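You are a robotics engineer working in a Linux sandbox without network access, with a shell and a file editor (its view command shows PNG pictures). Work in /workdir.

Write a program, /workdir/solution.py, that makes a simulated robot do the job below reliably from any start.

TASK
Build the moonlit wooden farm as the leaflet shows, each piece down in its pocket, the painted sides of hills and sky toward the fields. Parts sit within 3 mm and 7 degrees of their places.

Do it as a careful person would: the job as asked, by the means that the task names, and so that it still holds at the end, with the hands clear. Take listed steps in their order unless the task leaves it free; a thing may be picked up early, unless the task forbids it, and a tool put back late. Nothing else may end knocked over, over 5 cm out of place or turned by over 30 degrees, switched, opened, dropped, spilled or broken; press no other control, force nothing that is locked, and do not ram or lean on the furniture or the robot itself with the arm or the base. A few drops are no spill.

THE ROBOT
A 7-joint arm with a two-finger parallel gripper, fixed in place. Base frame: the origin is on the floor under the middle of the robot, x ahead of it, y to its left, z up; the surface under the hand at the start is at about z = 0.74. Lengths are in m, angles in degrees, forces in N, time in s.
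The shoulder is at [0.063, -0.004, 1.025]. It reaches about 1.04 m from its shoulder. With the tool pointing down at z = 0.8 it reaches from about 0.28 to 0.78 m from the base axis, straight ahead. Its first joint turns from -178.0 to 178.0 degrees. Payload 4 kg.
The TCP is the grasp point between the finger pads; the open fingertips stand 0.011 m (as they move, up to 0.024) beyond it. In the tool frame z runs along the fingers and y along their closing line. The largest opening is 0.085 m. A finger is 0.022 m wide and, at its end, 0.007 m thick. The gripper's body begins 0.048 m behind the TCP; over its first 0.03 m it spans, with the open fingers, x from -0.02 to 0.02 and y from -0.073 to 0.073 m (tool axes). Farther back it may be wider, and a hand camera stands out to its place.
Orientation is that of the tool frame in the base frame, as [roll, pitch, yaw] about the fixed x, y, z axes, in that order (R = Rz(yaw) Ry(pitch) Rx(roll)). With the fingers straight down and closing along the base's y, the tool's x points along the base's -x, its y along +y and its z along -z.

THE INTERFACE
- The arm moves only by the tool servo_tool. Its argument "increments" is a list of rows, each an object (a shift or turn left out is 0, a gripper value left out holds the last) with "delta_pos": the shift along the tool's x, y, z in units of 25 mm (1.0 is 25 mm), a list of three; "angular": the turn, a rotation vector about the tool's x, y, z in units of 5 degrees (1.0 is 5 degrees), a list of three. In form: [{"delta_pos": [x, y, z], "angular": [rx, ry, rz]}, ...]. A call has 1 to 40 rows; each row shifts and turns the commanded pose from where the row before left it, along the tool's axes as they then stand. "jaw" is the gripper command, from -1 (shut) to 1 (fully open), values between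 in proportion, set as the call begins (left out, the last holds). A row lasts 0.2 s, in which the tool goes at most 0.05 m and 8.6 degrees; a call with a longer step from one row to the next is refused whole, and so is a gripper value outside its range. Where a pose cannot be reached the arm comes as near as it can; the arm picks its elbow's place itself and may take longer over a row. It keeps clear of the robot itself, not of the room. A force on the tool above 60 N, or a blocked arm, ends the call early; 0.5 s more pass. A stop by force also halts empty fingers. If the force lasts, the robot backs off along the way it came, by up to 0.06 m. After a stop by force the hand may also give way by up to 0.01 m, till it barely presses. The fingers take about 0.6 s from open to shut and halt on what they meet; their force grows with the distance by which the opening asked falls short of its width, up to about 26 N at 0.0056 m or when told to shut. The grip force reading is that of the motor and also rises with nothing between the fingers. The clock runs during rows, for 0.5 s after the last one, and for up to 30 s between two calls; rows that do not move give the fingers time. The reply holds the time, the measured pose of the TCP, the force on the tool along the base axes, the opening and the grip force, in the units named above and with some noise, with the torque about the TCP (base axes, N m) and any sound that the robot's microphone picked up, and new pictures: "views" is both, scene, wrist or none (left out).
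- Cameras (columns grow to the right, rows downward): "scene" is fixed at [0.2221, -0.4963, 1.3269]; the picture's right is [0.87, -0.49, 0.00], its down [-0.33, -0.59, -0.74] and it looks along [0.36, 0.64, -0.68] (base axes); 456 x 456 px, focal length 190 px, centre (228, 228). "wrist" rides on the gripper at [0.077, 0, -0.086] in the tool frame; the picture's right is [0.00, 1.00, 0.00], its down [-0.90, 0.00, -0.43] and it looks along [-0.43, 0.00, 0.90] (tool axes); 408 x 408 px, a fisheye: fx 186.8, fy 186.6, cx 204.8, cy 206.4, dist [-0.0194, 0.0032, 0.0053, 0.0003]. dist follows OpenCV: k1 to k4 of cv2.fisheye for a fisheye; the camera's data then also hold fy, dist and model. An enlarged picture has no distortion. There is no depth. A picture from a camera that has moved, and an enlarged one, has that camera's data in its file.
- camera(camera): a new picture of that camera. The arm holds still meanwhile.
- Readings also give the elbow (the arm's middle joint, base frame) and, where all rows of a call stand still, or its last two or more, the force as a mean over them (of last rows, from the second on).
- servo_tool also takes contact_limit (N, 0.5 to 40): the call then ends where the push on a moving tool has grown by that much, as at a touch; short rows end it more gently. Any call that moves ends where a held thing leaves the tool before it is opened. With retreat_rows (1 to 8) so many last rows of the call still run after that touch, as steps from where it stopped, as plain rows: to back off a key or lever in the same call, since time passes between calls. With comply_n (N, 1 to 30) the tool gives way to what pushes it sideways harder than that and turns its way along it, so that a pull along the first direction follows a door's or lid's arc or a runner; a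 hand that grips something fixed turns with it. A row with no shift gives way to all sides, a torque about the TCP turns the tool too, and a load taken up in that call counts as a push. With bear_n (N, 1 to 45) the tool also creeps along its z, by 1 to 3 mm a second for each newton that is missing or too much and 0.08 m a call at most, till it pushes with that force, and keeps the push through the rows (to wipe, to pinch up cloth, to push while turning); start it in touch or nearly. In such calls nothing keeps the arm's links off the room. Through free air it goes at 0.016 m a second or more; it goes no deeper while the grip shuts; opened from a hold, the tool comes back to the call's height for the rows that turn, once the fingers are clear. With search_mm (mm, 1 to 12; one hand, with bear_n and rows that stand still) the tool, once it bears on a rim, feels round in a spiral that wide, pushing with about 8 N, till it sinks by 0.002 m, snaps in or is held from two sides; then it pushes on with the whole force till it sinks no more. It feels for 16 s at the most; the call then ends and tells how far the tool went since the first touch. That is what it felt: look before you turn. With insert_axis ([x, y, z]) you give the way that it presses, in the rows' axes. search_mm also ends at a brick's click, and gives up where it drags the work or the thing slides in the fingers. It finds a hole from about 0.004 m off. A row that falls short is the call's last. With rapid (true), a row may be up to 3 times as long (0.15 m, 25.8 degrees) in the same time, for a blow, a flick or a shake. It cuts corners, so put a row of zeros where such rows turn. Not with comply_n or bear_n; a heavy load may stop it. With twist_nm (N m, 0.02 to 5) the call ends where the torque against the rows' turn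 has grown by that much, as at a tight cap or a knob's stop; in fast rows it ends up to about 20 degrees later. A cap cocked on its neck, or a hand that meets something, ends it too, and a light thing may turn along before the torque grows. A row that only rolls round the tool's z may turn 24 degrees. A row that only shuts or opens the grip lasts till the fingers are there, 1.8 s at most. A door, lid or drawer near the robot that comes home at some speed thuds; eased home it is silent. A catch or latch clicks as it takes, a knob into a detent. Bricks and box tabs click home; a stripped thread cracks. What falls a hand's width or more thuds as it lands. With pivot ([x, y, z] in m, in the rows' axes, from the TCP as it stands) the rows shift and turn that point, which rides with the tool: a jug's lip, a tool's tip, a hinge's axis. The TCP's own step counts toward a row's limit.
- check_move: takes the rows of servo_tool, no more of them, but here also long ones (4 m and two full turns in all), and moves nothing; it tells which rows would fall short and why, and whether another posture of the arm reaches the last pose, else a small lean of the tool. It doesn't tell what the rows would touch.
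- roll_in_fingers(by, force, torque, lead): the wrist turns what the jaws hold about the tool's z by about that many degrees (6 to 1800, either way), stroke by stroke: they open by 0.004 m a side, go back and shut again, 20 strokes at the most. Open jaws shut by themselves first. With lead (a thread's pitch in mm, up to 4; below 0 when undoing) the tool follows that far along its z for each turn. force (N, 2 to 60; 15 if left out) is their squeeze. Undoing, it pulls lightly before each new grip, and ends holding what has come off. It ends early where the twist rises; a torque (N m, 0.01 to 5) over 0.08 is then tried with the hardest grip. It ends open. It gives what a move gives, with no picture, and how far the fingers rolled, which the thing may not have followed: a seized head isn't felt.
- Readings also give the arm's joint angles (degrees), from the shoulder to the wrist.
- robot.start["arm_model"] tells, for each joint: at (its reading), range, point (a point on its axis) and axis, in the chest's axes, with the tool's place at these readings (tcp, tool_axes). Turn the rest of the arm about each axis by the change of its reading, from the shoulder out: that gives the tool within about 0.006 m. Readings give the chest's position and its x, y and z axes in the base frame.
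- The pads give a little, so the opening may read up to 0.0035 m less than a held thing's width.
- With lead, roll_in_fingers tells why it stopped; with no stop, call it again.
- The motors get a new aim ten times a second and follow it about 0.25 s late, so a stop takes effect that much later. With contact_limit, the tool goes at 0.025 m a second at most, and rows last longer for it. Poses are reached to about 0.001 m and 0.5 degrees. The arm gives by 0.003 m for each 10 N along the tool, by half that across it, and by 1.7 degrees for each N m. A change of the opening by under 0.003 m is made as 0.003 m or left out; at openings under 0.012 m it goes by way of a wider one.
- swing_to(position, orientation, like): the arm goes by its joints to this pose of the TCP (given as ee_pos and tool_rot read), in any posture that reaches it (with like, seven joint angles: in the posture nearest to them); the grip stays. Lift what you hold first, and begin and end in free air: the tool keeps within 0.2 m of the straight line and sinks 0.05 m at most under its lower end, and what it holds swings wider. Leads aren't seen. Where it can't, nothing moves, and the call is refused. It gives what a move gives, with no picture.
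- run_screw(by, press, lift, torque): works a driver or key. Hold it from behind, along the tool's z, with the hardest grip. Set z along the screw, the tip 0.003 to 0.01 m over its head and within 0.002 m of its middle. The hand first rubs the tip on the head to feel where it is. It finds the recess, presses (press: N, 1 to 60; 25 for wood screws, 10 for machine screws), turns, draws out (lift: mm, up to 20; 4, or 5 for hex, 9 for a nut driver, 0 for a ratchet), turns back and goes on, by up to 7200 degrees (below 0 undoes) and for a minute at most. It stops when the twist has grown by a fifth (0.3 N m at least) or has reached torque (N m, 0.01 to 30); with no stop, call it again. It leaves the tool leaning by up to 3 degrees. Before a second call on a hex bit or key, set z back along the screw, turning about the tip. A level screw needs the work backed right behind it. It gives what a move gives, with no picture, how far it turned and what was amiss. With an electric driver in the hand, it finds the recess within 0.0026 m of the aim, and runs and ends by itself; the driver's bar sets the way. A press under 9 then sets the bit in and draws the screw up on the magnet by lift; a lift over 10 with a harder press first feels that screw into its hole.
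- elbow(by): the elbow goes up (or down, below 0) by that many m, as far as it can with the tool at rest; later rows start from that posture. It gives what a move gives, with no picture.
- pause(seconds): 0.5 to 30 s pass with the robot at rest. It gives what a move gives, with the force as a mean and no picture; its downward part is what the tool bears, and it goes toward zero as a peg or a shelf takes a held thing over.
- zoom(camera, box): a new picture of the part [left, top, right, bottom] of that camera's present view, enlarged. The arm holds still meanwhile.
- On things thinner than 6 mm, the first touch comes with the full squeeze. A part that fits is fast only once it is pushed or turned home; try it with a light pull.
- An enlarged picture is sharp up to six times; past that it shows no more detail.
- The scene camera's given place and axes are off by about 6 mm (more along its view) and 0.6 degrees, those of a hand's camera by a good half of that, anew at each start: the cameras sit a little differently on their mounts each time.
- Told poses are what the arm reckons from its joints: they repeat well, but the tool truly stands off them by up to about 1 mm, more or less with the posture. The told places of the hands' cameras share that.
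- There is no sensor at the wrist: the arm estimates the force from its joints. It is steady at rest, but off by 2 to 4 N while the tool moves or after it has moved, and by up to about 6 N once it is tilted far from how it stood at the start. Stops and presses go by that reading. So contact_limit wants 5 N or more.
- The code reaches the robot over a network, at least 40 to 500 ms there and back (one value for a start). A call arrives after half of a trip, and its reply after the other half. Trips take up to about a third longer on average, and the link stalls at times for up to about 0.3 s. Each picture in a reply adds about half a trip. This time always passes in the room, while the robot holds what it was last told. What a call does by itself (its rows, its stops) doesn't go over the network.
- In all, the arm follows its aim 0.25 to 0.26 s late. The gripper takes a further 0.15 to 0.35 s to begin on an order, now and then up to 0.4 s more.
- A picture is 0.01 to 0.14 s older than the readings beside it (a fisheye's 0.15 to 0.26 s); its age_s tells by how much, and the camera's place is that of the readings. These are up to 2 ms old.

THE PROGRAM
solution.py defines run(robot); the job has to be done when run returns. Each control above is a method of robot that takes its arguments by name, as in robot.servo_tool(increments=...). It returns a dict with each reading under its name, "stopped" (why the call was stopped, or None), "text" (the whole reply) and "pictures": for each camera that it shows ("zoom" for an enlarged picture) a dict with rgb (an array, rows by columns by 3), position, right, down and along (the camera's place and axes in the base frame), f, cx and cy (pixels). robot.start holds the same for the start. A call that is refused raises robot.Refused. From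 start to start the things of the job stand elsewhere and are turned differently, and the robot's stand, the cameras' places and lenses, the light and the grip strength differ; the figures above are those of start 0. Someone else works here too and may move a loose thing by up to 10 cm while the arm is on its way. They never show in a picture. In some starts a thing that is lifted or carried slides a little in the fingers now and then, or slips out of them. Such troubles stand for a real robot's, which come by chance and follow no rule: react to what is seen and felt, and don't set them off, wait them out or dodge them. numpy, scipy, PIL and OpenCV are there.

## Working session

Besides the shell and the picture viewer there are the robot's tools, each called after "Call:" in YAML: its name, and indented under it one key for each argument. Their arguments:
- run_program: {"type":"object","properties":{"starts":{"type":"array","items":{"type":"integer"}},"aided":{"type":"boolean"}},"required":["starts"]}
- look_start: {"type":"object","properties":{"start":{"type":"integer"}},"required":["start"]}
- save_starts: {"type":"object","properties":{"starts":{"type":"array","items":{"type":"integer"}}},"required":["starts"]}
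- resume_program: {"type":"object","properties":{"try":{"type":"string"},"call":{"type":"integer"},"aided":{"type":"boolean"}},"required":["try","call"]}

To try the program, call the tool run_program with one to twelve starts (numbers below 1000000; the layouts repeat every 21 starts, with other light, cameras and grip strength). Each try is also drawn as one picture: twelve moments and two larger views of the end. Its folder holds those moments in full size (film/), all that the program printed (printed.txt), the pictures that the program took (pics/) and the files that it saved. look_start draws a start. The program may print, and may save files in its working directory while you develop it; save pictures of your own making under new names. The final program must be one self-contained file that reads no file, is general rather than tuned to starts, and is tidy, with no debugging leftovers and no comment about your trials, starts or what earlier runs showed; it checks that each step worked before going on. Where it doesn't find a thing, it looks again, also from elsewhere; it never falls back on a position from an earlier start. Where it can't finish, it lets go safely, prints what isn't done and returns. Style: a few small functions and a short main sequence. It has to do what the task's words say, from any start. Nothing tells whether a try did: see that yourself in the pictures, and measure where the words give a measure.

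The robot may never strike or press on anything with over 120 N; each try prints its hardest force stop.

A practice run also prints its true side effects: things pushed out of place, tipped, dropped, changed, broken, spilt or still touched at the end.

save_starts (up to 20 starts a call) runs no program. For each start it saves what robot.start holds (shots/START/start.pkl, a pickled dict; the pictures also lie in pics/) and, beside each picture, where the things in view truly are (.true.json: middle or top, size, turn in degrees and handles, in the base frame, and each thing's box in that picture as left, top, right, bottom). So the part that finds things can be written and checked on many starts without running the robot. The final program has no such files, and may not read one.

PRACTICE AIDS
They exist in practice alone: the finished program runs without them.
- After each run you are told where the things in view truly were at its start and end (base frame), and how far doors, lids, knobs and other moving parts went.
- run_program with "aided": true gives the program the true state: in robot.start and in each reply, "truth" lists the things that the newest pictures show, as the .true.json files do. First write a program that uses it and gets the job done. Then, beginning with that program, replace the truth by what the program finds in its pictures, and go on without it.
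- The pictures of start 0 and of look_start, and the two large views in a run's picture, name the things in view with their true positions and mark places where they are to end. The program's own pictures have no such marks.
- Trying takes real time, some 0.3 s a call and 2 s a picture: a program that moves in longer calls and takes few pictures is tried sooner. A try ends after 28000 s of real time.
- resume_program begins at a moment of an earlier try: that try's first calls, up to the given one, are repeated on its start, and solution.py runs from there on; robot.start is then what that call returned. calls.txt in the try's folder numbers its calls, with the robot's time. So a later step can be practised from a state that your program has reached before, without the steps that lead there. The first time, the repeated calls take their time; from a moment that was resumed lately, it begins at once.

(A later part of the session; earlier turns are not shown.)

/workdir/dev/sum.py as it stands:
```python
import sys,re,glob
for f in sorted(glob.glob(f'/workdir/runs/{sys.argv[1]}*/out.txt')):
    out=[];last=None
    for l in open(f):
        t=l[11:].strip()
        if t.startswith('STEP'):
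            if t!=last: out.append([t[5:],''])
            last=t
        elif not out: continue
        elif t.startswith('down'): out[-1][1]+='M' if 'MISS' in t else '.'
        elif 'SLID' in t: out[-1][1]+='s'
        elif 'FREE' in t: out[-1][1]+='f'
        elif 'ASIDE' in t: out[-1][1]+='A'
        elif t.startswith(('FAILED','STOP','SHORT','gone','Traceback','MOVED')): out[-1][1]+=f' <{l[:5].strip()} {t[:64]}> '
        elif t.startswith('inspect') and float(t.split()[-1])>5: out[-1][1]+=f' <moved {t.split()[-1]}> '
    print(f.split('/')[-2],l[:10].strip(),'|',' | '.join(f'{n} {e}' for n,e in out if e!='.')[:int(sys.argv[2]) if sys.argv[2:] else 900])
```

Call:
run_program:
  starts: [63,64,68,69,75,78,77,80,65,67,70,71]

```text
start 63: the program ran to its end; ended at 1136 s after 685 calls; force stops 0; side effects: none; picture: runs/022_start63/film.png
truly, at the start (base frame, m): night sky panel middle [0.593, 0.326, 0.823], turned -90.0 degrees; olive hill panel middle [0.538, 0.326, 0.801], turned -90.0 degrees; wide green hill middle [0.483, 0.388, 0.79], turned -90.0 degrees; narrow green hill middle [0.483, 0.256, 0.789], turned -90.0 degrees; wooden moon middle [0.418, 0.416, 0.821], turned -90.0 degrees; wooden tree middle [0.363, 0.414, 0.782], turned 59.0 degrees; wooden tree middle [0.418, 0.291, 0.786], turned -90.0 degrees; wooden tree middle [0.632, 0.258, 0.773], turned -75.0 degrees; green field tile middle [0.368, 0.3, 0.758], turned 6.0 degrees; red field tile middle [0.341, 0.25, 0.758], turned -154.0 degrees; olive field tile middle [0.336, 0.183, 0.758], turned 89.0 degrees; wooden barn middle [0.385, -0.187, 0.769], turned 136.0 degrees; barn roof middle [0.304, -0.34, 0.76], turned -174.0 degrees; wooden farmhouse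 middle [0.465, -0.285, 0.771], turned -87.0 degrees; farmhouse roof middle [0.283, 0.052, 0.76], turned -142.0 degrees; wooden chimney middle [0.51, -0.385, 0.746], turned 70.0 degrees
truly, at the end (base frame, m): night sky panel middle [0.566, 0.047, 0.831], turned -90.0 degrees; olive hill panel middle [0.528, 0.047, 0.809], turned -90.0 degrees; wide green hill middle [0.506, 0.109, 0.798], turned -90.0 degrees; narrow green hill middle [0.506, -0.028, 0.797], turned -90.0 degrees; wooden moon middle [0.547, 0.012, 0.829], turned -90.0 degrees; wooden tree middle [0.481, 0.017, 0.794], turned 1.0 degrees; wooden tree middle [0.48, 0.052, 0.794], turned -126.0 degrees; wooden tree middle [0.428, -0.066, 0.794], turned -31.0 degrees; green field tile middle [0.406, 0.122, 0.77], turned -45.0 degrees; red field tile middle [0.406, 0.062, 0.77], turned 135.0 degrees; olive field tile middle [0.406, 0.001, 0.77], turned 45.0 degrees; wooden barn middle [0.463, 0.147, 0.781], turned -90.0 degrees; barn roof middle [0.463, 0.147, 0.808], turned -90.0 degrees; wooden farmhouse middle [0.47, -0.031, 0.783], turned -90.0 degrees; farmhouse roof middle [0.47, -0.031, 0.813], turned -90.0 degrees; wooden chimney middle [0.471, -0.032, 0.825], turned 90.0 degrees
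The farm is built.

start 64: the program ran to its end; ended at 1433 s after 931 calls; force stops 0; side effects: none; picture: runs/022_start64/film.png
truly, at the start (base frame, m): night sky panel middle [0.72, -0.26, 0.823], turned -135.0 degrees; olive hill panel middle [0.682, -0.221, 0.801], turned -135.0 degrees; wide green hill middle [0.687, -0.138, 0.79], turned -135.0 degrees; narrow green hill middle [0.593, -0.231, 0.789], turned -135.0 degrees; wooden moon middle [0.66, -0.072, 0.821], turned -135.0 degrees; wooden tree middle [0.389, -0.221, 0.782], turned -67.0 degrees; wooden tree middle [0.673, -0.468, 0.752], turned -149.0 degrees; wooden tree middle [0.682, -0.364, 0.773], turned 69.0 degrees; green field tile middle [0.749, -0.306, 0.749], turned -89.0 degrees; red field tile middle [0.607, -0.005, 0.758], turned -70.0 degrees; olive field tile middle [0.527, -0.139, 0.758], turned 29.0 degrees; wooden barn middle [0.124, -0.467, 0.769], turned -146.0 degrees; barn roof middle [0.199, -0.6, 0.76], turned 120.0 degrees; wooden farmhouse middle [0.244, -0.723, 0.771], turned 104.0 degrees; farmhouse roof middle [0.157, -0.403, 0.761], turned -35.0 degrees; wooden chimney middle [0.213, -0.465, 0.763], turned 37.0 degrees
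truly, at the end (base frame, m): night sky panel middle [0.503, -0.438, 0.831], turned -135.0 degrees; olive hill panel middle [0.476, -0.411, 0.809], turned -135.0 degrees; wide green hill middle [0.504, -0.352, 0.798], turned -135.0 degrees; narrow green hill middle [0.407, -0.448, 0.797], turned -135.0 degrees; wooden moon middle [0.464, -0.45, 0.829], turned -135.0 degrees; wooden tree middle [0.446, -0.374, 0.794], turned -75.0 degrees; wooden tree middle [0.326, -0.419, 0.794], turned 150.0 degrees; wooden tree middle [0.421, -0.398, 0.794], turned 44.0 degrees; green field tile middle [0.443, -0.272, 0.77], turned -90.0 degrees; red field tile middle [0.4, -0.314, 0.77], turned -90.0 degrees; olive field tile middle [0.358, -0.356, 0.77], turned 0.0 degrees; wooden barn middle [0.501, -0.295, 0.781], turned -135.0 degrees; barn roof middle [0.501, -0.294, 0.808], turned -135.0 degrees; wooden farmhouse middle [0.379, -0.426, 0.783], turned 45.0 degrees; farmhouse roof middle [0.38, -0.426, 0.813], turned 45.0 degrees; wooden chimney middle [0.38, -0.426, 0.825], turned 45.0 degrees
The farm is built.

start 68: the program ran to its end; ended at 907 s after 605 calls; force stops 0; side effects: none; picture: runs/022_start68/film.png
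truly, at the start (base frame, m): night sky panel middle [0.685, -0.154, 0.823], turned -135.0 degrees; olive hill panel middle [0.646, -0.115, 0.801], turned -135.0 degrees; wide green hill middle [0.651, -0.032, 0.79], turned -135.0 degrees; narrow green hill middle [0.558, -0.125, 0.789], turned -135.0 degrees; wooden moon middle [0.625, 0.034, 0.821], turned -135.0 degrees; wooden tree middle [0.346, -0.137, 0.782], turned 94.0 degrees; wooden tree middle [0.5, 0.016, 0.782], turned -96.0 degrees; wooden tree middle [0.441, -0.072, 0.782], turned -112.0 degrees; green field tile middle [0.383, -0.084, 0.758], turned 82.0 degrees; red field tile middle [0.588, 0.078, 0.758], turned -64.0 degrees; olive field tile middle [0.459, -0.026, 0.758], turned -135.0 degrees; wooden barn middle [0.254, -0.583, 0.769], turned 157.0 degrees; barn roof middle [0.02, -0.481, 0.758], turned -149.0 degrees; wooden farmhouse middle [0.032, -0.392, 0.771], turned 21.0 degrees; farmhouse roof middle [0.16, -0.306, 0.761], turned 100.0 degrees; wooden chimney middle [0.204, -0.198, 0.754], turned -117.0 degrees
truly, at the end (base frame, m): night sky panel middle [0.469, -0.332, 0.831], turned -135.0 degrees; olive hill panel middle [0.442, -0.305, 0.809], turned -135.0 degrees; wide green hill middle [0.47, -0.246, 0.798], turned -135.0 degrees; narrow green hill middle [0.373, -0.343, 0.797], turned -135.0 degrees; wooden moon middle [0.43, -0.344, 0.829], turned -135.0 degrees; wooden tree middle [0.387, -0.293, 0.794], turned 75.0 degrees; wooden tree middle [0.411, -0.268, 0.794], turned -135.0 degrees; wooden tree middle [0.292, -0.314, 0.794], turned -165.0 degrees; green field tile middle [0.408, -0.167, 0.77], turned 90.0 degrees; red field tile middle [0.365, -0.208, 0.77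], turned -180.0 degrees; olive field tile middle [0.324, -0.251, 0.77], turned -180.0 degrees; wooden barn middle [0.466, -0.189, 0.781], turned -135.0 degrees; barn roof middle [0.466, -0.189, 0.808], turned -135.0 degrees; wooden farmhouse middle [0.345, -0.32, 0.783], turned 45.0 degrees; farmhouse roof middle [0.346, -0.32, 0.813], turned 45.0 degrees; wooden chimney middle [0.346, -0.32, 0.825], turned -135.0 degrees
The farm is built.

start 69: the program ran to its end; ended at 1072 s after 621 calls; force stops 0; side effects: none; picture: runs/022_start69/film.png
truly, at the start (base frame, m): night sky panel middle [0.295, 0.756, 0.823], turned -45.0 degrees; olive hill panel middle [0.256, 0.717, 0.801], turned -45.0 degrees; wide green hill middle [0.173, 0.722, 0.79], turned -45.0 degrees; narrow green hill middle [0.267, 0.629, 0.789], turned -45.0 degrees; wooden moon middle [0.107, 0.696, 0.821], turned -45.0 degrees; wooden tree middle [0.121, 0.644, 0.782], turned -44.0 degrees; wooden tree middle [0.054, 0.647, 0.782], turned 46.0 degrees; wooden tree middle [0.196, 0.506, 0.782], turned 34.0 degrees; green field tile middle [0.263, 0.426, 0.758], turned 145.0 degrees; red field tile middle [0.105, 0.59, 0.758], turned -28.0 degrees; olive field tile middle [0.151, 0.532, 0.758], turned 76.0 degrees; wooden barn middle [0.616, 0.438, 0.769], turned -25.0 degrees; barn roof middle [0.315, 0.347, 0.76], turned 149.0 degrees; wooden farmhouse middle [0.475, 0.199, 0.771], turned -164.0 degrees; farmhouse roof middle [0.542, 0.267, 0.761], turned -154.0 degrees; wooden silo middle [0.688, 0.257, 0.78], turned -38.0 degrees
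truly, at the end (base frame, m): night sky panel middle [0.474, 0.539, 0.831], turned -45.0 degrees; olive hill panel middle [0.446, 0.512, 0.809], turned -45.0 degrees; wide green hill middle [0.388, 0.541, 0.798], turned -45.0 degrees; narrow green hill middle [0.484, 0.444, 0.797], turned -45.0 degrees; wooden moon middle [0.485, 0.501, 0.829], turned -45.0 degrees; wooden tree middle [0.455, 0.362, 0.794], turned -45.0 degrees; wooden tree middle [0.434, 0.457, 0.794], turned -1.0 degrees; wooden tree middle [0.41, 0.482, 0.794], turned 17.0 degrees; green field tile middle [0.308, 0.479, 0.77], turned -180.0 degrees; red field tile middle [0.35, 0.437, 0.77], turned -90.0 degrees; olive field tile middle [0.393, 0.394, 0.77], turned 90.0 degrees; wooden barn middle [0.331, 0.537, 0.781], turned -45.0 degrees; barn roof middle [0.331, 0.537, 0.808], turned 135.0 degrees; wooden farmhouse middle [0.461, 0.416, 0.783], turned 135.0 degrees; farmhouse roof middle [0.461, 0.416, 0.813], turned 135.0 degrees; wooden chimney middle [0.461, 0.416, 0.825], turned -45.0 degrees
The farm is built.

start 75: the program ran to its end; ended at 1119 s after 716 calls; force stops 0; side effects: none; picture: runs/022_start75/film.png
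truly, at the start (base frame, m): night sky panel middle [0.685, -0.224, 0.823], turned -135.0 degrees; olive hill panel middle [0.646, -0.185, 0.801], turned -135.0 degrees; wide green hill middle [0.651, -0.103, 0.79], turned -135.0 degrees; narrow green hill middle [0.558, -0.196, 0.789], turned -135.0 degrees; wooden moon middle [0.625, -0.037, 0.821], turned -135.0 degrees; wooden tree middle [0.583, -0.356, 0.782], turned -173.0 degrees; wooden tree middle [0.489, -0.071, 0.782], turned -21.0 degrees; wooden tree middle [0.525, -0.408, 0.782], turned 47.0 degrees; green field tile middle [0.642, -0.326, 0.754], turned -70.0 degrees; red field tile middle [0.591, 0.001, 0.758], turned -4.0 degrees; olive field tile middle [0.34, -0.218, 0.758], turned -29.0 degrees; wooden barn middle [0.365, -0.544, 0.769], turned -50.0 degrees; barn roof middle [0.185, -0.288, 0.758], turned -39.0 degrees; wooden farmhouse middle [0.226, -0.535, 0.771], turned -133.0 degrees; farmhouse roof middle [0.144, -0.549, 0.761], turned 153.0 degrees; wooden chimney middle [0.254, -0.47, 0.763], turned -70.0 degrees
truly, at the end (base frame, m): night sky panel middle [0.469, -0.403, 0.831], turned -135.0 degrees; olive hill panel middle [0.442, -0.376, 0.809], turned -135.0 degrees; wide green hill middle [0.47, -0.317, 0.798], turned -135.0 degrees; narrow green hill middle [0.373, -0.414, 0.797], turned -135.0 degrees; wooden moon middle [0.431, -0.414, 0.829], turned -135.0 degrees; wooden tree middle [0.292, -0.385, 0.794], turned 154.0 degrees; wooden tree middle [0.411, -0.338, 0.794], turned -49.0 degrees; wooden tree middle [0.387, -0.363, 0.794], turned 38.0 degrees; green field tile middle [0.409, -0.236, 0.77], turned -90.0 degrees; red field tile middle [0.366, -0.28,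 0.77], turned -90.0 degrees; olive field tile middle [0.323, -0.322, 0.77], turned 0.0 degrees; wooden barn middle [0.466, -0.26, 0.781], turned 45.0 degrees; barn roof middle [0.466, -0.26, 0.808], turned 45.0 degrees; wooden farmhouse middle [0.345, -0.391, 0.783], turned -135.0 degrees; farmhouse roof middle [0.345, -0.39, 0.813], turned -135.0 degrees; wooden chimney middle [0.346, -0.391, 0.825], turned -45.0 degrees
The farm is built.

start 78: the program ran to its end; ended at 1082 s after 726 calls; force stops 0; side effects: none; picture: runs/022_start78/film.png
truly, at the start (base frame, m): night sky panel middle [0.721, -0.118, 0.823], turned -135.0 degrees; olive hill panel middle [0.682, -0.079, 0.801], turned -135.0 degrees; wide green hill middle [0.687, 0.004, 0.79], turned -135.0 degrees; narrow green hill middle [0.593, -0.09, 0.789], turned -135.0 degrees; wooden moon middle [0.66, 0.069, 0.821], turned -135.0 degrees; wooden tree middle [0.529, -0.011, 0.782], turned -88.0 degrees; wooden tree middle [0.748, -0.273, 0.752], turned 93.0 degrees; wooden tree middle [0.642, -0.249, 0.773], turned -3.0 degrees; green field tile middle [0.399, -0.076, 0.758], turned 126.0 degrees; red field tile middle [0.578, 0.074, 0.758], turned -124.0 degrees; olive field tile middle [0.513, 0.045, 0.758], turned 38.0 degrees; wooden barn middle [0.153, -0.288, 0.769], turned 177.0 degrees; barn roof middle [0.269, -0.165, 0.76], turned -25.0 degrees; wooden farmhouse middle [0.213, -0.554, 0.771], turned 42.0 degrees; farmhouse roof middle [0.084, -0.474, 0.759], turned 51.0 degrees; wooden chimney middle [0.277, -0.554, 0.763], turned 28.0 degrees
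truly, at the end (base frame, m): night sky panel middle [0.504, -0.297, 0.831], turned -135.0 degrees; olive hill panel middle [0.477, -0.27, 0.809], turned -135.0 degrees; wide green hill middle [0.505, -0.211, 0.798], turned -135.0 degrees; narrow green hill middle [0.408, -0.308, 0.797], turned -135.0 degrees; wooden moon middle [0.465, -0.308, 0.829], turned -135.0 degrees; wooden tree middle [0.447, -0.233, 0.794], turned -120.0 degrees; wooden tree middle [0.327, -0.279, 0.794], turned -135.0 degrees; wooden tree middle [0.422, -0.258, 0.794], turned -16.0 degrees; green field tile middle [0.444, -0.131, 0.77], turned 90.0 degrees; red field tile middle [0.401, -0.173, 0.77], turned 180.0 degrees; olive field tile middle [0.359, -0.216, 0.77], turned 0.0 degrees; wooden barn middle [0.502, -0.154, 0.781], turned -135.0 degrees; barn roof middle [0.502, -0.154, 0.808], turned 45.0 degrees; wooden farmhouse middle [0.381, -0.284, 0.783], turned 45.0 degrees; farmhouse roof middle [0.382, -0.285, 0.813], turned 45.0 degrees; wooden chimney middle [0.382, -0.285, 0.825], turned 45.0 degrees
The farm is built.

start 77: the program ran to its end; ended at 1305 s after 719 calls; force stops 0; side effects: none; picture: runs/022_start77/film.png
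truly, at the start (base frame, m): night sky panel middle [0.721, -0.189, 0.823], turned -135.0 degrees; olive hill panel middle [0.682, -0.15, 0.801], turned -135.0 degrees; wide green hill middle [0.687, -0.067, 0.79], turned -135.0 degrees; narrow green hill middle [0.593, -0.161, 0.789], turned -135.0 degrees; wooden moon middle [0.66, -0.001, 0.821], turned -135.0 degrees; wooden tree middle [0.427, -0.13, 0.782], turned -169.0 degrees; wooden tree middle [0.685, -0.295, 0.773], turned -8.0 degrees; wooden tree middle [0.52, -0.031, 0.782], turned 117.0 degrees; green field tile middle [0.371, -0.173, 0.758], turned -6.0 degrees; red field tile middle [0.581, 0.009, 0.758], turned -14.0 degrees; olive field tile middle [0.494, -0.103, 0.758], turned -122.0 degrees; wooden barn middle [0.245, -0.675, 0.769], turned -148.0 degrees; barn roof middle [0.212, -0.518, 0.76], turned -135.0 degrees; wooden farmhouse middle [0.139, -0.576, 0.771], turned 65.0 degrees; farmhouse roof middle [0.12, -0.43, 0.761], turned 49.0 degrees; wooden chimney middle [0.187, -0.325, 0.763], turned -172.0 degrees
truly, at the end (base frame, m): night sky panel middle [0.504, -0.368, 0.831], turned -135.0 degrees; olive hill panel middle [0.477, -0.341, 0.809], turned -135.0 degrees; wide green hill middle [0.506, -0.281, 0.798], turned -135.0 degrees; narrow green hill middle [0.409, -0.379, 0.797], turned -135.0 degrees; wooden moon middle [0.466, -0.379, 0.829], turned -135.0 degrees; wooden tree middle [0.422, -0.328, 0.794], turned 165.0 degrees; wooden tree middle [0.327, -0.35, 0.794], turned -58.0 degrees; wooden tree middle [0.447, -0.304, 0.794], turned 89.0 degrees; green field tile middle [0.444, -0.202, 0.77], turned 0.0 degrees; red field tile middle [0.402, -0.244, 0.77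], turned -90.0 degrees; olive field tile middle [0.359, -0.287, 0.77], turned -180.0 degrees; wooden barn middle [0.502, -0.224, 0.781], turned -135.0 degrees; barn roof middle [0.502, -0.224, 0.808], turned -135.0 degrees; wooden farmhouse middle [0.381, -0.355, 0.783], turned 45.0 degrees; farmhouse roof middle [0.381, -0.355, 0.813], turned 45.0 degrees; wooden chimney middle [0.381, -0.355, 0.825], turned -135.0 degrees
The farm is built.

start 80: the program ran to its end; ended at 1179 s after 784 calls; force stops 0; side effects: none; picture: runs/022_start80/film.png
truly, at the start (base frame, m): night sky panel middle [0.685, -0.154, 0.823], turned -135.0 degrees; olive hill panel middle [0.646, -0.115, 0.801], turned -135.0 degrees; wide green hill middle [0.651, -0.032, 0.79], turned -135.0 degrees; narrow green hill middle [0.558, -0.125, 0.789], turned -135.0 degrees; wooden moon middle [0.625, 0.034, 0.821], turned -135.0 degrees; wooden tree middle [0.431, -0.059, 0.782], turned -64.0 degrees; wooden tree middle [0.537, -0.055, 0.786], turned -135.0 degrees; wooden tree middle [0.666, -0.225, 0.773], turned -34.0 degrees; green field tile middle [0.578, 0.093, 0.758], turned -56.0 degrees; red field tile middle [0.375, -0.117, 0.758], turned 140.0 degrees; olive field tile middle [0.487, -0.033, 0.758], turned 70.0 degrees; wooden barn middle [0.14, -0.365, 0.769], turned -114.0 degrees; barn roof middle [0.073, -0.344, 0.76], turned 125.0 degrees; wooden farmhouse middle [0.225, -0.349, 0.771], turned -74.0 degrees; farmhouse roof middle [0.221, -0.233, 0.761], turned -95.0 degrees; wooden chimney middle [0.245, -0.557, 0.763], turned 29.0 degrees
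truly, at the end (base frame, m): night sky panel middle [0.469, -0.332, 0.831], turned -135.0 degrees; olive hill panel middle [0.442, -0.306, 0.809], turned -135.0 degrees; wide green hill middle [0.47, -0.246, 0.798], turned -135.0 degrees; narrow green hill middle [0.373, -0.343, 0.797], turned -135.0 degrees; wooden moon middle [0.43, -0.344, 0.829], turned -135.0 degrees; wooden tree middle [0.411, -0.268, 0.794], turned -91.0 degrees; wooden tree middle [0.387, -0.293, 0.794], turned -165.0 degrees; wooden tree middle [0.292, -0.314, 0.794], turned -75.0 degrees; green field tile middle [0.409, -0.166, 0.77], turned -90.0 degrees; red field tile middle [0.366, -0.209, 0.77], turned 90.0 degrees; olive field tile middle [0.323, -0.251, 0.77], turned 0.0 degrees; wooden barn middle [0.467, -0.189, 0.781], turned 45.0 degrees; barn roof middle [0.467, -0.189, 0.808], turned -135.0 degrees; wooden farmhouse middle [0.346, -0.32, 0.783], turned -135.0 degrees; farmhouse roof middle [0.345, -0.32, 0.813], turned -135.0 degrees; wooden chimney middle [0.345, -0.32, 0.825], turned 45.0 degrees
The farm is built.

start 65: the program ran to its end; ended at 1207 s after 771 calls; force stops 0; side effects: none; picture: runs/022_start65/film.png
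truly, at the start (base frame, m): night sky panel middle [0.685, -0.154, 0.823], turned -135.0 degrees; olive hill panel middle [0.646, -0.115, 0.801], turned -135.0 degrees; wide green hill middle [0.651, -0.032, 0.79], turned -135.0 degrees; narrow green hill middle [0.558, -0.125, 0.789], turned -135.0 degrees; wooden moon middle [0.625, 0.034, 0.821], turned -135.0 degrees; wooden tree middle [0.579, -0.012, 0.786], turned -135.0 degrees; wooden tree middle [0.524, -0.029, 0.782], turned 2.0 degrees; wooden tree middle [0.621, -0.376, 0.752], turned -63.0 degrees; green field tile middle [0.489, 0.013, 0.758], turned -114.0 degrees; red field tile middle [0.588, 0.076, 0.758], turned -58.0 degrees; olive field tile middle [0.409, -0.074, 0.758], turned 180.0 degrees; wooden barn middle [0.002, -0.385, 0.765], turned -69.0 degrees; barn roof middle [0.138, -0.556, 0.76], turned -144.0 degrees; wooden farmhouse middle [0.156, -0.397, 0.771], turned 146.0 degrees; farmhouse roof middle [0.268, -0.514, 0.761], turned -78.0 degrees; wooden chimney middle [0.254, -0.586, 0.763], turned -64.0 degrees
truly, at the end (base frame, m): night sky panel middle [0.469, -0.332, 0.831], turned -135.0 degrees; olive hill panel middle [0.442, -0.306, 0.809], turned -135.0 degrees; wide green hill middle [0.47, -0.246, 0.798], turned -135.0 degrees; narrow green hill middle [0.373, -0.343, 0.797], turned -135.0 degrees; wooden moon middle [0.43, -0.344, 0.829], turned -135.0 degrees; wooden tree middle [0.387, -0.293, 0.794], turned 164.0 degrees; wooden tree middle [0.411, -0.268, 0.794], turned -28.0 degrees; wooden tree middle [0.291, -0.314, 0.794], turned 1.0 degrees; green field tile middle [0.409, -0.166, 0.77], turned -180.0 degrees; red field tile middle [0.366, -0.209,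 0.77], turned 180.0 degrees; olive field tile middle [0.324, -0.251, 0.77], turned -180.0 degrees; wooden barn middle [0.466, -0.189, 0.781], turned 45.0 degrees; barn roof middle [0.466, -0.189, 0.808], turned -135.0 degrees; wooden farmhouse middle [0.345, -0.32, 0.783], turned -135.0 degrees; farmhouse roof middle [0.345, -0.32, 0.813], turned -135.0 degrees; wooden chimney middle [0.346, -0.32, 0.825], turned -45.0 degrees
The farm is built.

start 67: the program ran to its end; ended at 1099 s after 722 calls; force stops 0; side effects: none; picture: runs/022_start67/film.png
truly, at the start (base frame, m): night sky panel middle [0.543, 0.276, 0.823], turned -90.0 degrees; olive hill panel middle [0.488, 0.276, 0.801], turned -90.0 degrees; wide green hill middle [0.433, 0.338, 0.79], turned -90.0 degrees; narrow green hill middle [0.433, 0.206, 0.789], turned -90.0 degrees; wooden moon middle [0.368, 0.366, 0.821], turned -90.0 degrees; wooden tree middle [0.391, 0.301, 0.775], turned -131.0 degrees; wooden tree middle [0.59, 0.08, 0.773], turned 49.0 degrees; wooden tree middle [0.368, 0.181, 0.786], turned -90.0 degrees; green field tile middle [0.29, 0.287, 0.758], turned -54.0 degrees; red field tile middle [0.284, 0.079, 0.758], turned 48.0 degrees; olive field tile middle [0.291, 0.137, 0.758], turned 147.0 degrees; wooden barn middle [0.273, -0.106, 0.769], turned 19.0 degrees; barn roof middle [0.249, -0.18, 0.76], turned 174.0 degrees; wooden farmhouse middle [0.376, -0.285, 0.771], turned -84.0 degrees; farmhouse roof middle [0.504, -0.226, 0.761], turned -149.0 degrees; wooden chimney middle [0.328, -0.41, 0.763], turned -96.0 degrees
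truly, at the end (base frame, m): night sky panel middle [0.516, -0.003, 0.831], turned -90.0 degrees; olive hill panel middle [0.479, -0.003, 0.809], turned -90.0 degrees; wide green hill middle [0.457, 0.059, 0.798], turned -90.0 degrees; narrow green hill middle [0.457, -0.079, 0.797], turned -90.0 degrees; wooden moon middle [0.497, -0.038, 0.829], turned -90.0 degrees; wooden tree middle [0.379, -0.116, 0.794], turned 90.0 degrees; wooden tree middle [0.431, 0.001, 0.794], turned 46.0 degrees; wooden tree middle [0.43, -0.034, 0.794], turned -106.0 degrees; green field tile middle [0.356, 0.071, 0.77], turned -135.0 degrees; red field tile middle [0.357, 0.011, 0.77], turned 45.0 degrees; olive field tile middle [0.356, -0.049, 0.77], turned 135.0 degrees; wooden barn middle [0.414, 0.097, 0.781], turned 90.0 degrees; barn roof middle [0.414, 0.097, 0.808], turned -90.0 degrees; wooden farmhouse middle [0.421, -0.082, 0.783], turned -90.0 degrees; farmhouse roof middle [0.421, -0.082, 0.813], turned -90.0 degrees; wooden chimney middle [0.421, -0.083, 0.825], turned -90.0 degrees
The farm is built.

start 70: the program ran to its end; ended at 1044 s after 672 calls; force stops 0; side effects: none; picture: runs/022_start70/film.png
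truly, at the start (base frame, m): night sky panel middle [0.543, 0.376, 0.823], turned -90.0 degrees; olive hill panel middle [0.488, 0.376, 0.801], turned -90.0 degrees; wide green hill middle [0.433, 0.438, 0.79], turned -90.0 degrees; narrow green hill middle [0.433, 0.306, 0.789], turned -90.0 degrees; wooden moon middle [0.368, 0.466, 0.821], turned -90.0 degrees; wooden tree middle [0.368, 0.401, 0.786], turned -90.0 degrees; wooden tree middle [0.294, 0.108, 0.782], turned -135.0 degrees; green field tile middle [0.315, 0.407, 0.758], turned 160.0 degrees; red field tile middle [0.294, 0.471, 0.758], turned 40.0 degrees; olive field tile middle [0.279, 0.197, 0.758], turned 47.0 degrees; wooden barn middle [0.384, -0.114, 0.769], turned 53.0 degrees; barn roof middle [0.227, -0.165, 0.756], turned -83.0 degrees; wooden farmhouse middle [0.424, -0.298, 0.771], turned 12.0 degrees; farmhouse roof middle [0.391, -0.209, 0.761], turned 32.0 degrees; wooden chimney middle [0.394, -0.334, 0.746], turned 93.0 degrees; wooden silo middle [0.556, 0.084, 0.78], turned 102.0 degrees
truly, at the end (base frame, m): night sky panel middle [0.516, 0.096, 0.831], turned -90.0 degrees; olive hill panel middle [0.478, 0.097, 0.809], turned -90.0 degrees; wide green hill middle [0.456, 0.159, 0.798], turned -90.0 degrees; narrow green hill middle [0.456, 0.022, 0.797], turned -90.0 degrees; wooden moon middle [0.497, 0.061, 0.829], turned -90.0 degrees; wooden tree middle [0.43, 0.101, 0.794], turned -150.0 degrees; wooden tree middle [0.378, -0.015, 0.794], turned 144.0 degrees; wooden tree middle [0.43, 0.066, 0.794], turned -150.0 degrees; green field tile middle [0.356, 0.172, 0.77], turned 135.0 degrees; red field tile middle [0.356, 0.111, 0.77], turned -45.0 degrees; olive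 field tile middle [0.356, 0.051, 0.77], turned 45.0 degrees; wooden barn middle [0.413, 0.197, 0.781], turned 90.0 degrees; barn roof middle [0.412, 0.197, 0.808], turned 91.0 degrees; wooden farmhouse middle [0.421, 0.019, 0.783], turned 90.0 degrees; farmhouse roof middle [0.421, 0.019, 0.813], turned 90.0 degrees; wooden chimney middle [0.421, 0.019, 0.825], turned 90.0 degrees
The farm is built.

start 71: the program ran to its end; ended at 1381 s after 836 calls; force stops 0; side effects: none; picture: runs/022_start71/film.png
truly, at the start (base frame, m): night sky panel middle [0.685, -0.295, 0.823], turned -135.0 degrees; olive hill panel middle [0.646, -0.256, 0.801], turned -135.0 degrees; wide green hill middle [0.651, -0.173, 0.79], turned -135.0 degrees; narrow green hill middle [0.558, -0.267, 0.789], turned -135.0 degrees; wooden moon middle [0.625, -0.107, 0.821], turned -135.0 degrees; wooden tree middle [0.677, -0.354, 0.773], turned -96.0 degrees; wooden tree middle [0.506, -0.187, 0.782], turned -4.0 degrees; wooden tree middle [0.567, -0.481, 0.773], turned -130.0 degrees; green field tile middle [0.517, -0.129, 0.758], turned -135.0 degrees; red field tile middle [0.547, -0.064, 0.758], turned -180.0 degrees; olive field tile middle [0.402, -0.225, 0.758], turned -144.0 degrees; wooden barn middle [0.071, -0.468, 0.767], turned 172.0 degrees; barn roof middle [0.25, -0.656, 0.76], turned -64.0 degrees; wooden farmhouse middle [0.185, -0.7, 0.771], turned 104.0 degrees; farmhouse roof middle [0.001, -0.543, 0.76], turned 141.0 degrees; wooden chimney middle [0.436, -0.577, 0.763], turned 180.0 degrees
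truly, at the end (base frame, m): night sky panel middle [0.469, -0.473, 0.831], turned -135.0 degrees; olive hill panel middle [0.442, -0.447, 0.809], turned -135.0 degrees; wide green hill middle [0.47, -0.387, 0.798], turned -135.0 degrees; narrow green hill middle [0.373, -0.484, 0.797], turned -135.0 degrees; wooden moon middle [0.43, -0.485, 0.829], turned -135.0 degrees; wooden tree middle [0.64, -0.515, 0.752], turned 104.0 degrees; wooden tree middle [0.411, -0.41, 0.794], turned -30.0 degrees; wooden tree middle [0.387, -0.434, 0.794], turned -136.0 degrees; green field tile middle [0.408, -0.308, 0.77], turned 180.0 degrees; red field tile middle [0.366, -0.35, 0.77], turned 90.0 degrees; olive field tile middle [0.324, -0.393, 0.77], turned 180.0 degrees; wooden barn middle [0.467, -0.33, 0.781], turned -135.0 degrees; barn roof middle [0.467, -0.33, 0.808], turned 45.0 degrees; wooden farmhouse middle [0.345, -0.461, 0.783], turned 45.0 degrees; farmhouse roof middle [0.346, -0.461, 0.813], turned -135.0 degrees; wooden chimney middle [0.346, -0.461, 0.825], turned -135.0 degrees
Not done: right tree
```

```bash
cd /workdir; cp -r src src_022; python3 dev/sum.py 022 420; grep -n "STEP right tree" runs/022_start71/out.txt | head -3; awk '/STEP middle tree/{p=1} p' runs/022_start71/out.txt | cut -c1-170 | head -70
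```

```text
022_start63 1136 v208 | red tile M. | barn s. | farmhouse roof  <479 STOP None [-0.1, 1.6, 0.1] []>  <479 SHORT 38.63 3.51 [7.0, -11.3, 2.4, 139.6, 2.6, 66.5, 32.3]>  <480 STOP None [-1.1, 0.6, 0.2] []>  <480 SHORT 38.50 3.59 [7.1, -11.3, 2.1, 139.6, 2.7, 66.6, 32.0]> . | middle tree s. | chimney A.Af.. | wide hill sM <891 SHORT 3.09 0.36 [-16.7, 36.5, -25.9, 102.5, -8.0, 42.6, 91.7]>  <893 SHORT 3.37 0.30 [-15.2, 38.4, -24.8, 97.5, -6.9, 4
022_start64 1433 v283 | green tile A. <183 FAILED the sky does not sit home> . | red tile  <moved 34.45> .. | silo A.A.. | middle tree A.A..M. | right tree A.A..
022_start65 1206 v214 | barn M. | right tree A.A.. | moon MMMMM.
022_start67 1099 v208 | red tile M. | middle tree  <602 FAILED the fingers met something beside the tree> . | right tree A.As..
022_start68 906 v192 | farmhouse  <moved 7.78> .
022_start69 1071 v196 | 
022_start70 1044 v202 | barn roof  <514 STOP None [-2.0, 0.2, -1.1] []>  <514 SHORT 291.55 130.40 [-99.5, 57.8, -86.0, 145.0, 70.5, 44.3, -74.>  <515 STOP None [-1.0, 0.3, -1.5] []>  <515 SHORT 281.04 124.90 [-95.8, 56.3, -86.6, 145.2, 71.0, 44.6, -73.>  <517 STOP None [-1.0, -0.1, -1.5] []>  <517 SHORT 300.19 117.64 [-90.7, 52.8, -86.3, 144.9, 69.8, 43.4, -70.> . | chimney A.A..
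022_start71 1381 v288 | farmhouse f. | dome A. <moved 11.53> . | right tree A. <721 STOP stopped in row 7: the held thing left the tool; the command>  <721 SHORT 342.79 26.71 [-41.4, 48.2, -5.4, 54.8, -0.3, 74.8, 64.6]>  <721 FAILED stopped in row 7: the held thing left the tool; the comma>  <743 STOP None [-1.0, -2.0, 0.6] []>  <743 SHORT 15.79 0.78 [-17.8, 61.7, -8.5, 2.4, 8.6, 100.4, 0.0]>  <760 FAILED the tree can't be reached>  <781 FA
022_start75 1119 v225 | green tile A.. | red tile .. | pumpkin  <489 FAILED the fingers met something beside the pumpkin> .
022_start77 1305 v212 | farmhouse s. | barn  <moved 7.85> . | pumpkin M. | silo  <moved 5.46> A.A.. | right tree A..
022_start78 1082 v216 | red tile M. | right tree A.A.. | moon . <972 FAILED the moon does not sit home> M.
022_start80 1179 v241 | barn roof Ms. | left tree M. | right tree A.. | chimney  <792 STOP stopped in row 14: the held thing left the tool; the comman>  <792 FAILED stopped in row 14: the held thing left the tool; the comm> . | olive hill  <968 STOP stopped in row 1: the held thing left the tool; the command>  <968 SHORT 274.67 0.23 [-11.6, 50.2, -6.6, 60.4, 5.5, 69.5, 50.2]>  <968 FAILED stopped in row 1: the held thing left the tool; the 
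109:  617 v122 STEP right tree
120:  697 v138 STEP right tree
127:  722 v142 STEP right tree
  575 v114 STEP middle tree
  585 v117   inspect 0.84 0.84 [164.9  65.1 -28.6] tilt 0 moved 1.12
  585 v117   plan 45.50 [-1.5 -0.8 46.4] pitch 5.00 twist 79 83
  595 v118   grip 0.82 0.21 gap 25.20 26.00 [-0.1 -0.5  0.4  0.   0.1 -0.1]
  600 v119   inhand 0.86 0.80 0.74  foot [-0.3 -0.6 -0.1] rot [-0.1 -0.2 -0. ] gap 25.20
  600 v120   board 1.00 [-0.04, -0.38, -0.0, -0.04]
  610 v120   down n 4 [  1.    0.3 -10.4] [ 0.2  0.5 -0.3] [-0.3, 0.0, 2.7] j3 -15.30 
  617 v122   seat 0.89 0.89 [ 0.4 -0.2 -0.4] [ 0.1  0.5 -0.9]
  617 v122 STEP right tree
  632 v125   inspect 0.77 0.79 [152.4 233.5 -28.4] tilt 0 moved 0.92
  632 v125   SKY ASIDE
  655 v129   stars 347 0
  655 v129   inspect 0.81 0.85 [116.5 280.4 -17.8] tilt 0 moved 1.80
  655 v129   plan 10.37 [ -0.    0.  139.5] pitch 0.00 twist 70 94
  672 v131   grip 0.82 0.50 gap 9.20 9.00 [-0.1 -0.1  0.1  0.1  0.   0.1]
  677 v133   inhand 0.90 0.85 0.76  foot [ 1.3 -0.3 -0. ] rot [-0.1  0.5 -0.1] gap 8.80
  677 v134   board 1.00 [0.07, 0.25, -0.0, -0.01]
  688 v134   down n 0 [ 1.9 -0.4 -1.6] [ 2.1 -0.1  1.6] [-0.5, -2.8, 1.2] j3 -6.90 
  697 v138   seat 0.90 0.90 [ 0.1  0.5 -1.7] [-0.2 -0.  -0.1]
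  697 v138 STEP right tree
  706 v141   inspect 0.78 0.78 [152.5 233.2 -28.6] tilt 0 moved 0.31
  706 v141   plan 33.15 [-1.6 -0.9 48.4] pitch 5.00 twist 64 63
  716 v142   grip 0.78 0.24 gap 26.00 26.00 [ 0.5 -1.   0.   0.1 -0.  -0.3]
  721 v142   STOP stopped in row 7: the held thing left the tool; the commanded pose is now the measured one [1.3, -0.5, -1.2] []
  721 v142   SHORT 342.79 26.71 [-41.4, 48.2, -5.4, 54.8, -0.3, 74.8, 64.6]
  721 v142   FAILED stopped in row 7: the held thing left the tool; the commanded pose is now the measured one
  722 v142 STEP right tree
  743 v146   STOP None [-1.0, -2.0, 0.6] []
  743 v146   SHORT 15.79 0.78 [-17.8, 61.7, -8.5, 2.4, 8.6, 100.4, 0.0]
  760 v153   inspect 0.80 0.76 [233.3 123.   -7.2] tilt 108 moved 1.77
  760 v153   FAILED the tree can't be reached
  760 v153 STEP right tree
  781 v156   inspect 0.84 0.80 [233.5 123.1  -6.7] tilt 108 moved 0.55
  781 v156   FAILED the tree can't be reached
  781 v156 STEP right tree
  803 v159   inspect 0.73 0.69 [233.3 122.9  -7. ] tilt 108 moved 0.46
  803 v159   FAILED the tree can't be reached
  803 v159 STEP right tree
  824 v162   inspect 0.78 0.74 [233.6 123.1  -7.2] tilt 108 moved 0.35
  824 v162   FAILED the tree can't be reached
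  824 v162 STEP chimney
  824 v162   SKY BACK
  845 v166   stars 0 0
  845 v166   inspect 0.88 0.85 [51.9  0.8 -8.3] tilt 0 moved 0.82
  845 v166   plan 11.36 [ -0.    0.  139.5] pitch 0.00 twist 94 70
  861 v168   grip 0.82 0.53 gap 8.80 9.00 [ 0.2  0.1  0.8 -0.   0.   0.1]
  867 v170   inhand 0.90 0.87 0.78  foot [-0.3 -0.3  0.1] rot [-0.2 -0.1  0.1] gap 8.80
  867 v171   board 1.00 [0.95, -0.78, -0.0, -0.01]
  881 v171   down n 4 [ 1.1  0.5 -1.2] [ 1.3  1.  -0.3] [-3.2, -2.3, 0.7] j3 -0.90 
  890 v175   seat 0.90 0.91 [ 0.1  1.6 -2.4] [-0.2 -0.1 -0. ]
  890 v175 STEP chimney
  907 v178   inspect 0.91 0.91 [140.2 -96.  -20.1] tilt 0 moved 1.22
  907 v178   plan 27.03 [ 0.   1.7 41.9] pitch 5.00 twist -32 13
  915 v179   grip 0.88 0.10 gap 12.00 12.00 [ 0.1 -0.2 -0.  -0.1 -0.2  0.2]
  920 v180   inhand 0.81 0.76 0.67  foot [0.1 0.1 0.1] rot [-0. -0.  0.] gap 12.00
  920 v181   board 1.00 [0.04, -0.46, -0.0, 0.02]
  920 v182   base 0.95 [-0.4 -0.1 -0.   0.   0.  -0.1]
  927 v182   down n 0 [  1.7   0.2 -18.5] [ 0.2 -0.4  0.2] [-0.5, -1.4, 0.5] j3 -7.60 
  932 v184   seat 0.90 0.90 [ 0.  -0.5 -1. ] [ 0.2 -0.1 -0.5]
  932 v184 STEP wide hill
  939 v186   inspect 0.86 0.79 [  6.4 342.5 -16.5] tilt 0 moved 0.97
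  939 v186   plan 53.86 [-0.   4.4 72.5] pitch 20.00 twist 61 88
  953 v187   grip 0.83 0.29 gap 9.20 9.00 [-0.1 -0.   0.5 -0.  -0.2 -0.2]
  959 v188   inhand 0.87 0.83 0.73  foot [-0.  -0.8 -0.2] rot [-0.1 -0.2 -0.1] gap 8.80
  959 v189   board 0.93 [-0.33, 0.62, -0.0, -0.02]
  966 v189   down n 1 [ 3.6 -0.1 -9.7] [-0.1 -0.   0.4] [1.7, -2.8, 4.3] j3 -19.30 
  975 v191   seat 0.93 0.93 [ 0.3 -0.1 -0.4] [-0.   0.   0.2]
  975 v191 STEP narrow hill
  980 v193   inspect 0.75 0.75 [  6.7 209.7 -16. ] tilt 0 moved 0.96
  980 v193   plan 33.92 [-0. -8. 77.] pitch 0.00 twist 74 103
```

View /workdir/runs/022_start71/film.png

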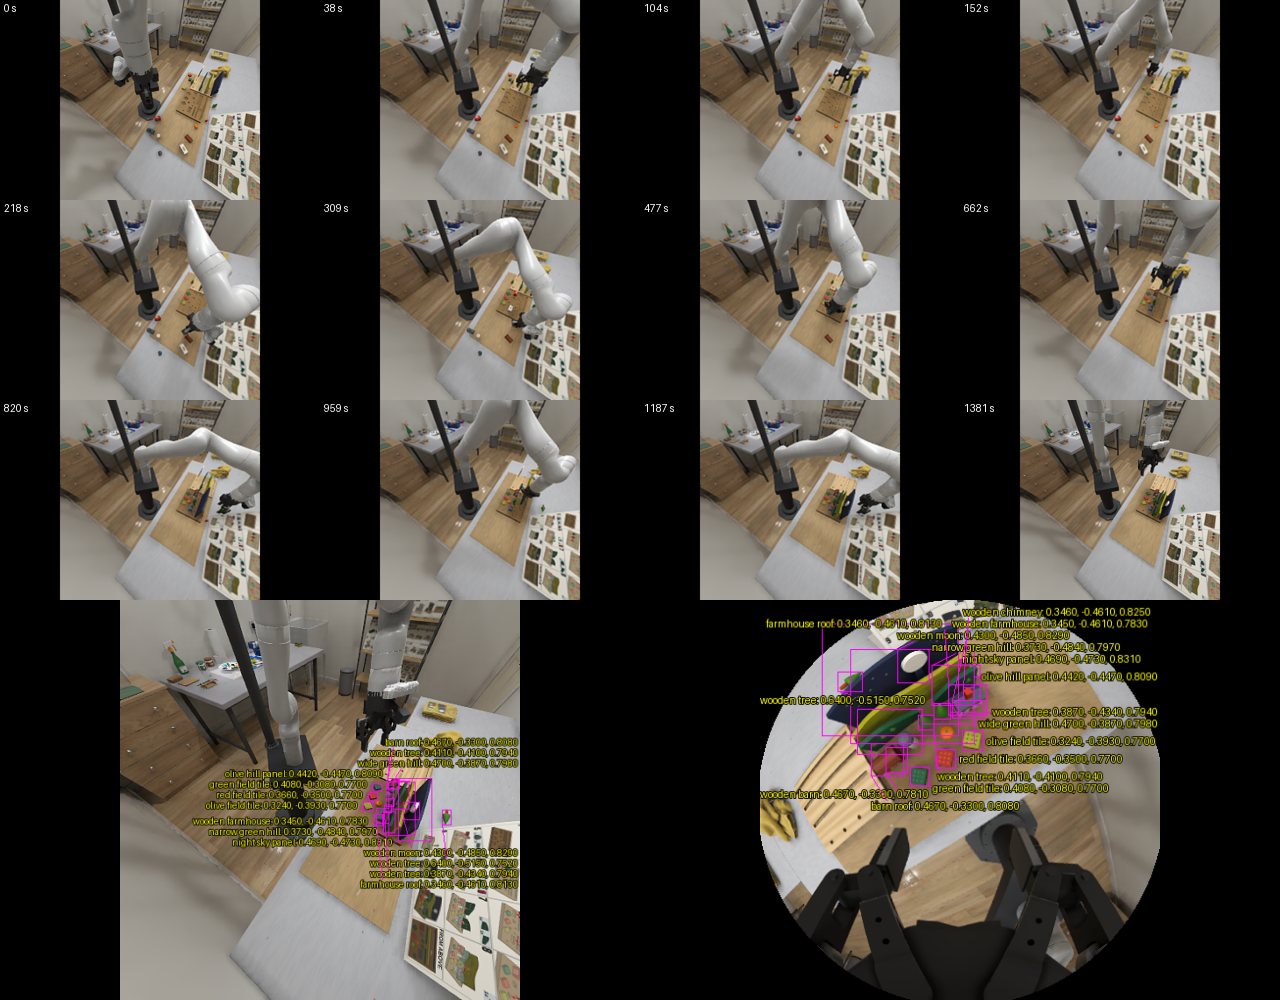

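```bash
cd /workdir; awk '$1>=478 && $1<=560' runs/022_start70/out.txt | cut -c1-170; echo; awk '$1>=460 && $1<=510' runs/022_start63/out.txt | cut -c1-170; echo;  awk '$1>=860 && $1<=930' runs/022_start63/out.txt | cut -c1-170; echo; awk '/STEP moon/{p=1} /STEP sky/{p=0} p' runs/022_start65/out.txt | cut -c1-150
```

```text
  479 v92    seat 0.91 0.91 [-0.3 -0.3  0.3] [ 0.  -0.5 -0.3]
  479 v92  STEP barn roof
  488 v95    inspect 0.83 0.73 [-195.1 -260.4  -23.1] tilt 20 moved 0.41
  488 v95    plan 173.05 [ 0.   1.4 30.4] pitch 20.00 twist -34 61
  505 v96    grip 0.92 0.03 gap 32.00 32.00 [-0.3  0.4  0.3  0.1 -0.   0.3]
  514 v96    STOP None [-2.0, 0.2, -1.1] []
  514 v96    SHORT 291.55 130.40 [-99.5, 57.8, -86.0, 145.0, 70.5, 44.3, -74.1]
  515 v96    STOP None [-1.0, 0.3, -1.5] []
  515 v96    SHORT 281.04 124.90 [-95.8, 56.3, -86.6, 145.2, 71.0, 44.6, -73.3]
  515 v97    inhand 0.84 0.70 0.74  foot [-0.5  0.3 -0.3] rot [-0.1  0.2 -0.1] gap 32.00
  515 v98    board 0.94 [0.41, 0.98, 0.0, -0.17]
  515 v99    base 0.64 [ 0.3  0.  -0.   0.  -0.   0.5]
  517 v99    STOP None [-1.0, -0.1, -1.5] []
  517 v99    SHORT 300.19 117.64 [-90.7, 52.8, -86.3, 144.9, 69.8, 43.4, -70.0]
  526 v99    down n 0 [-2.4  0.1 -6.8] [-0.7 -0.4 -0.5] [0.6, 0.4, 0.4] j3 -72.50 
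  540 v101   seat 0.91 0.92 [0.5 0.2 0.3] [-0.8 -1.8 -0.1]
  540 v101 STEP left tree
  551 v104   inspect 0.83 0.83 [-59.2 303.6 -15.1] tilt 0 moved 1.12
  551 v104   plan 29.93 [ 0.7 -0.7 38.9] pitch 5.00 twist 82 60

  466 v85    seat 0.92 0.92 [-0.3  0.   0. ] [ 0.  -0.1 -0.6]
  466 v85  STEP farmhouse roof
  479 v87    STOP None [-0.1, 1.6, 0.1] []
  479 v87    SHORT 38.63 3.51 [7.0, -11.3, 2.4, 139.6, 2.6, 66.5, 32.3]
  480 v87    STOP None [-1.1, 0.6, 0.2] []
  480 v87    SHORT 38.50 3.59 [7.1, -11.3, 2.1, 139.6, 2.7, 66.6, 32.0]
  480 v88    inspect 0.78 0.74 [-189.8    6.1  -21.5] tilt 13 moved 1.26
  480 v88    plan 92.99 [ 0. -8. 27.] pitch 20.00 twist 22 93
  491 v89    grip 0.86 0.20 gap 31.90 32.00 [ 0.2 -0.1 -0.7  0.3 -0.1  0.2]
  497 v90    inhand 0.91 0.86 0.77  foot [-0.  -0.5 -0. ] rot [-0.1 -0.1 -0.1] gap 31.90
  497 v91    board 0.98 [0.13, 0.18, 0.0, 0.04]
  497 v92    base 0.93 [-0.6  0.1  0.  -0.  -0.1  0. ]
  505 v92    down n 1 [-2.7  0.2 -7.7] [-0.1 -0.4 -0.4] [0.4, 0.2, 0.8] j3 -11.20 

  868 v150   inspect 0.86 0.82 [  6.4 341.7 -16. ] tilt 0 moved 0.21
  868 v150   plan 52.32 [-0.   4.4 72.5] pitch 20.00 twist 47 76
  878 v151   grip 0.85 0.12 gap 8.70 9.00 [-0.5 -0.1  0.8 -0.1  0.1  0.2]
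  883 v152   inhand 0.56 0.67 0.62 SLID foot [ 0.  -0.3  5.8] rot [-0.  -0.  -0.2] gap 8.70
  883 v153   board 0.93 [-0.16, -0.24, 0.0, 0.01]
  890 v153   down n 1 [ 3.6 -0.1 -9.8] [ 5.7 -0.2 -4. ] [-0.6, 1.3, -0.1] j3 -25.60 MISS
  891 v153   SHORT 3.09 0.36 [-16.7, 36.5, -25.9, 102.5, -8.0, 42.6, 91.7]
  893 v153   SHORT 3.37 0.30 [-15.2, 38.4, -24.8, 97.5, -6.9, 45.3, 90.5]
  893 v154   inhand 0.67 0.62 0.74 FREE foot [-4.3 -0.2 -1.7] rot [-0.1 -2.3 -0. ] gap 8.70
  893 v155   board 0.93 [-0.33, -0.38, -0.0, 0.02]
  903 v155   down n 4 [  4.6   0.  -10.7] [ 1.3 -0.1 -1.4] [-0.8, 1.5, -1.1] j3 -27.70 
  915 v157   seat 0.92 0.92 [ 0.  -0.1  0.1] [0.3 0.1 0.2]
  915 v157 STEP narrow hill
  921 v159   inspect 0.83 0.78 [  7.  210.1 -15.8] tilt 0 moved 0.24
  921 v159   plan 32.90 [-0. -8. 77.] pitch 0.00 twist 60 95
  930 v160   grip 0.88 0.16 gap 9.20 9.00 [ 0.3 -0.5 -0.7  0.1  0.1 -0.2]

 1025 v173 STEP moon
 1036 v175   inspect 0.71 0.69 [-58.4 368.1 -16.5] tilt 1 moved 1.08
 1036 v175   plan 8.83 [  0.   -0.  128.5] pitch 0.00 twist 41 88
 1045 v176   grip 0.80 0.17 gap 8.10 8.00 [ 0.2  0.3  0.6  0.   0.1 -0.1]
 1053 v177   inhand 0.85 0.80 0.69  foot [ 0.4  0.3 -0. ] rot [-0.1  0.2 -0. ] gap 8.10
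 1053 v178   board 0.98 [0.01, 0.27, -0.0, 0.05]
 1059 v178   down n 1 [ -0.1  -0.3 -10.1] [-0.   0.2 -7.5] [0.7, 0.1, 1.2] j3 -8.60 MISS
 1061 v179   inhand 0.85 0.78 0.70  foot [ 0.4 -0.6 -0. ] rot [ 0.1  0.2 -0. ] gap 8.10
 1061 v180   board 1.00 [0.04, 0.13, 0.0, -0.03]
 1071 v180   down n 5 [  0.3   0.1 -10.9] [ 0.1  0.6 -7.6] [1.0, 0.5, 1.4] j3 -8.10 MISS
 1073 v181   inhand 0.85 0.79 0.69  foot [-0.1  0.4 -0.3] rot [-0.   0.1  0. ] gap 8.10
 1073 v182   board 1.00 [-0.15, -0.33, -0.0, -0.01]
 1085 v182   down n 7 [  0.6  -0.6 -10.7] [ 0.1  0.2 -7.8] [0.3, 0.0, 1.5] j3 -8.10 MISS
 1088 v183   inhand 0.84 0.80 0.71  foot [ 0.  -0.2 -0.1] rot [ 0.  0. -0.] gap 8.10
 1088 v184   board 1.00 [0.02, -0.25, -0.0, 0.04]
 1099 v184   down n 7 [  0.1  -0.4 -10.9] [ 0.   0.3 -7.8] [0.6, 1.0, 1.2] j3 -8.30 MISS
 1102 v185   inhand 0.84 0.80 0.71  foot [ 0.3 -0.4  0.1] rot [ 0.1  0.1 -0. ] gap 8.10
 1102 v186   board 1.00 [-0.03, 0.1, -0.0, -0.02]
 1113 v186   down n 7 [ -0.9   0.2 -10.7] [-0.6  0.9 -6.4] [0.3, 1.0, 1.1] j3 -8.20 MISS
 1116 v187   inhand 0.86 0.81 0.68  foot [0.3 0.5 0.1] rot [-0.   0.1  0. ] gap 8.10
 1116 v188   board 1.00 [0.13, 0.02, -0.0, 0.02]
 1124 v188   down n 2 [ -0.1  -0.2 -11.1] [ 0.2 -0.   0.2] [0.4, 0.2, 1.4] j3 -8.40 
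 1133 v190   seat 0.83 0.83 [-0.1  0.1 -0.4] [ 0.  -0.1  0.1]
```

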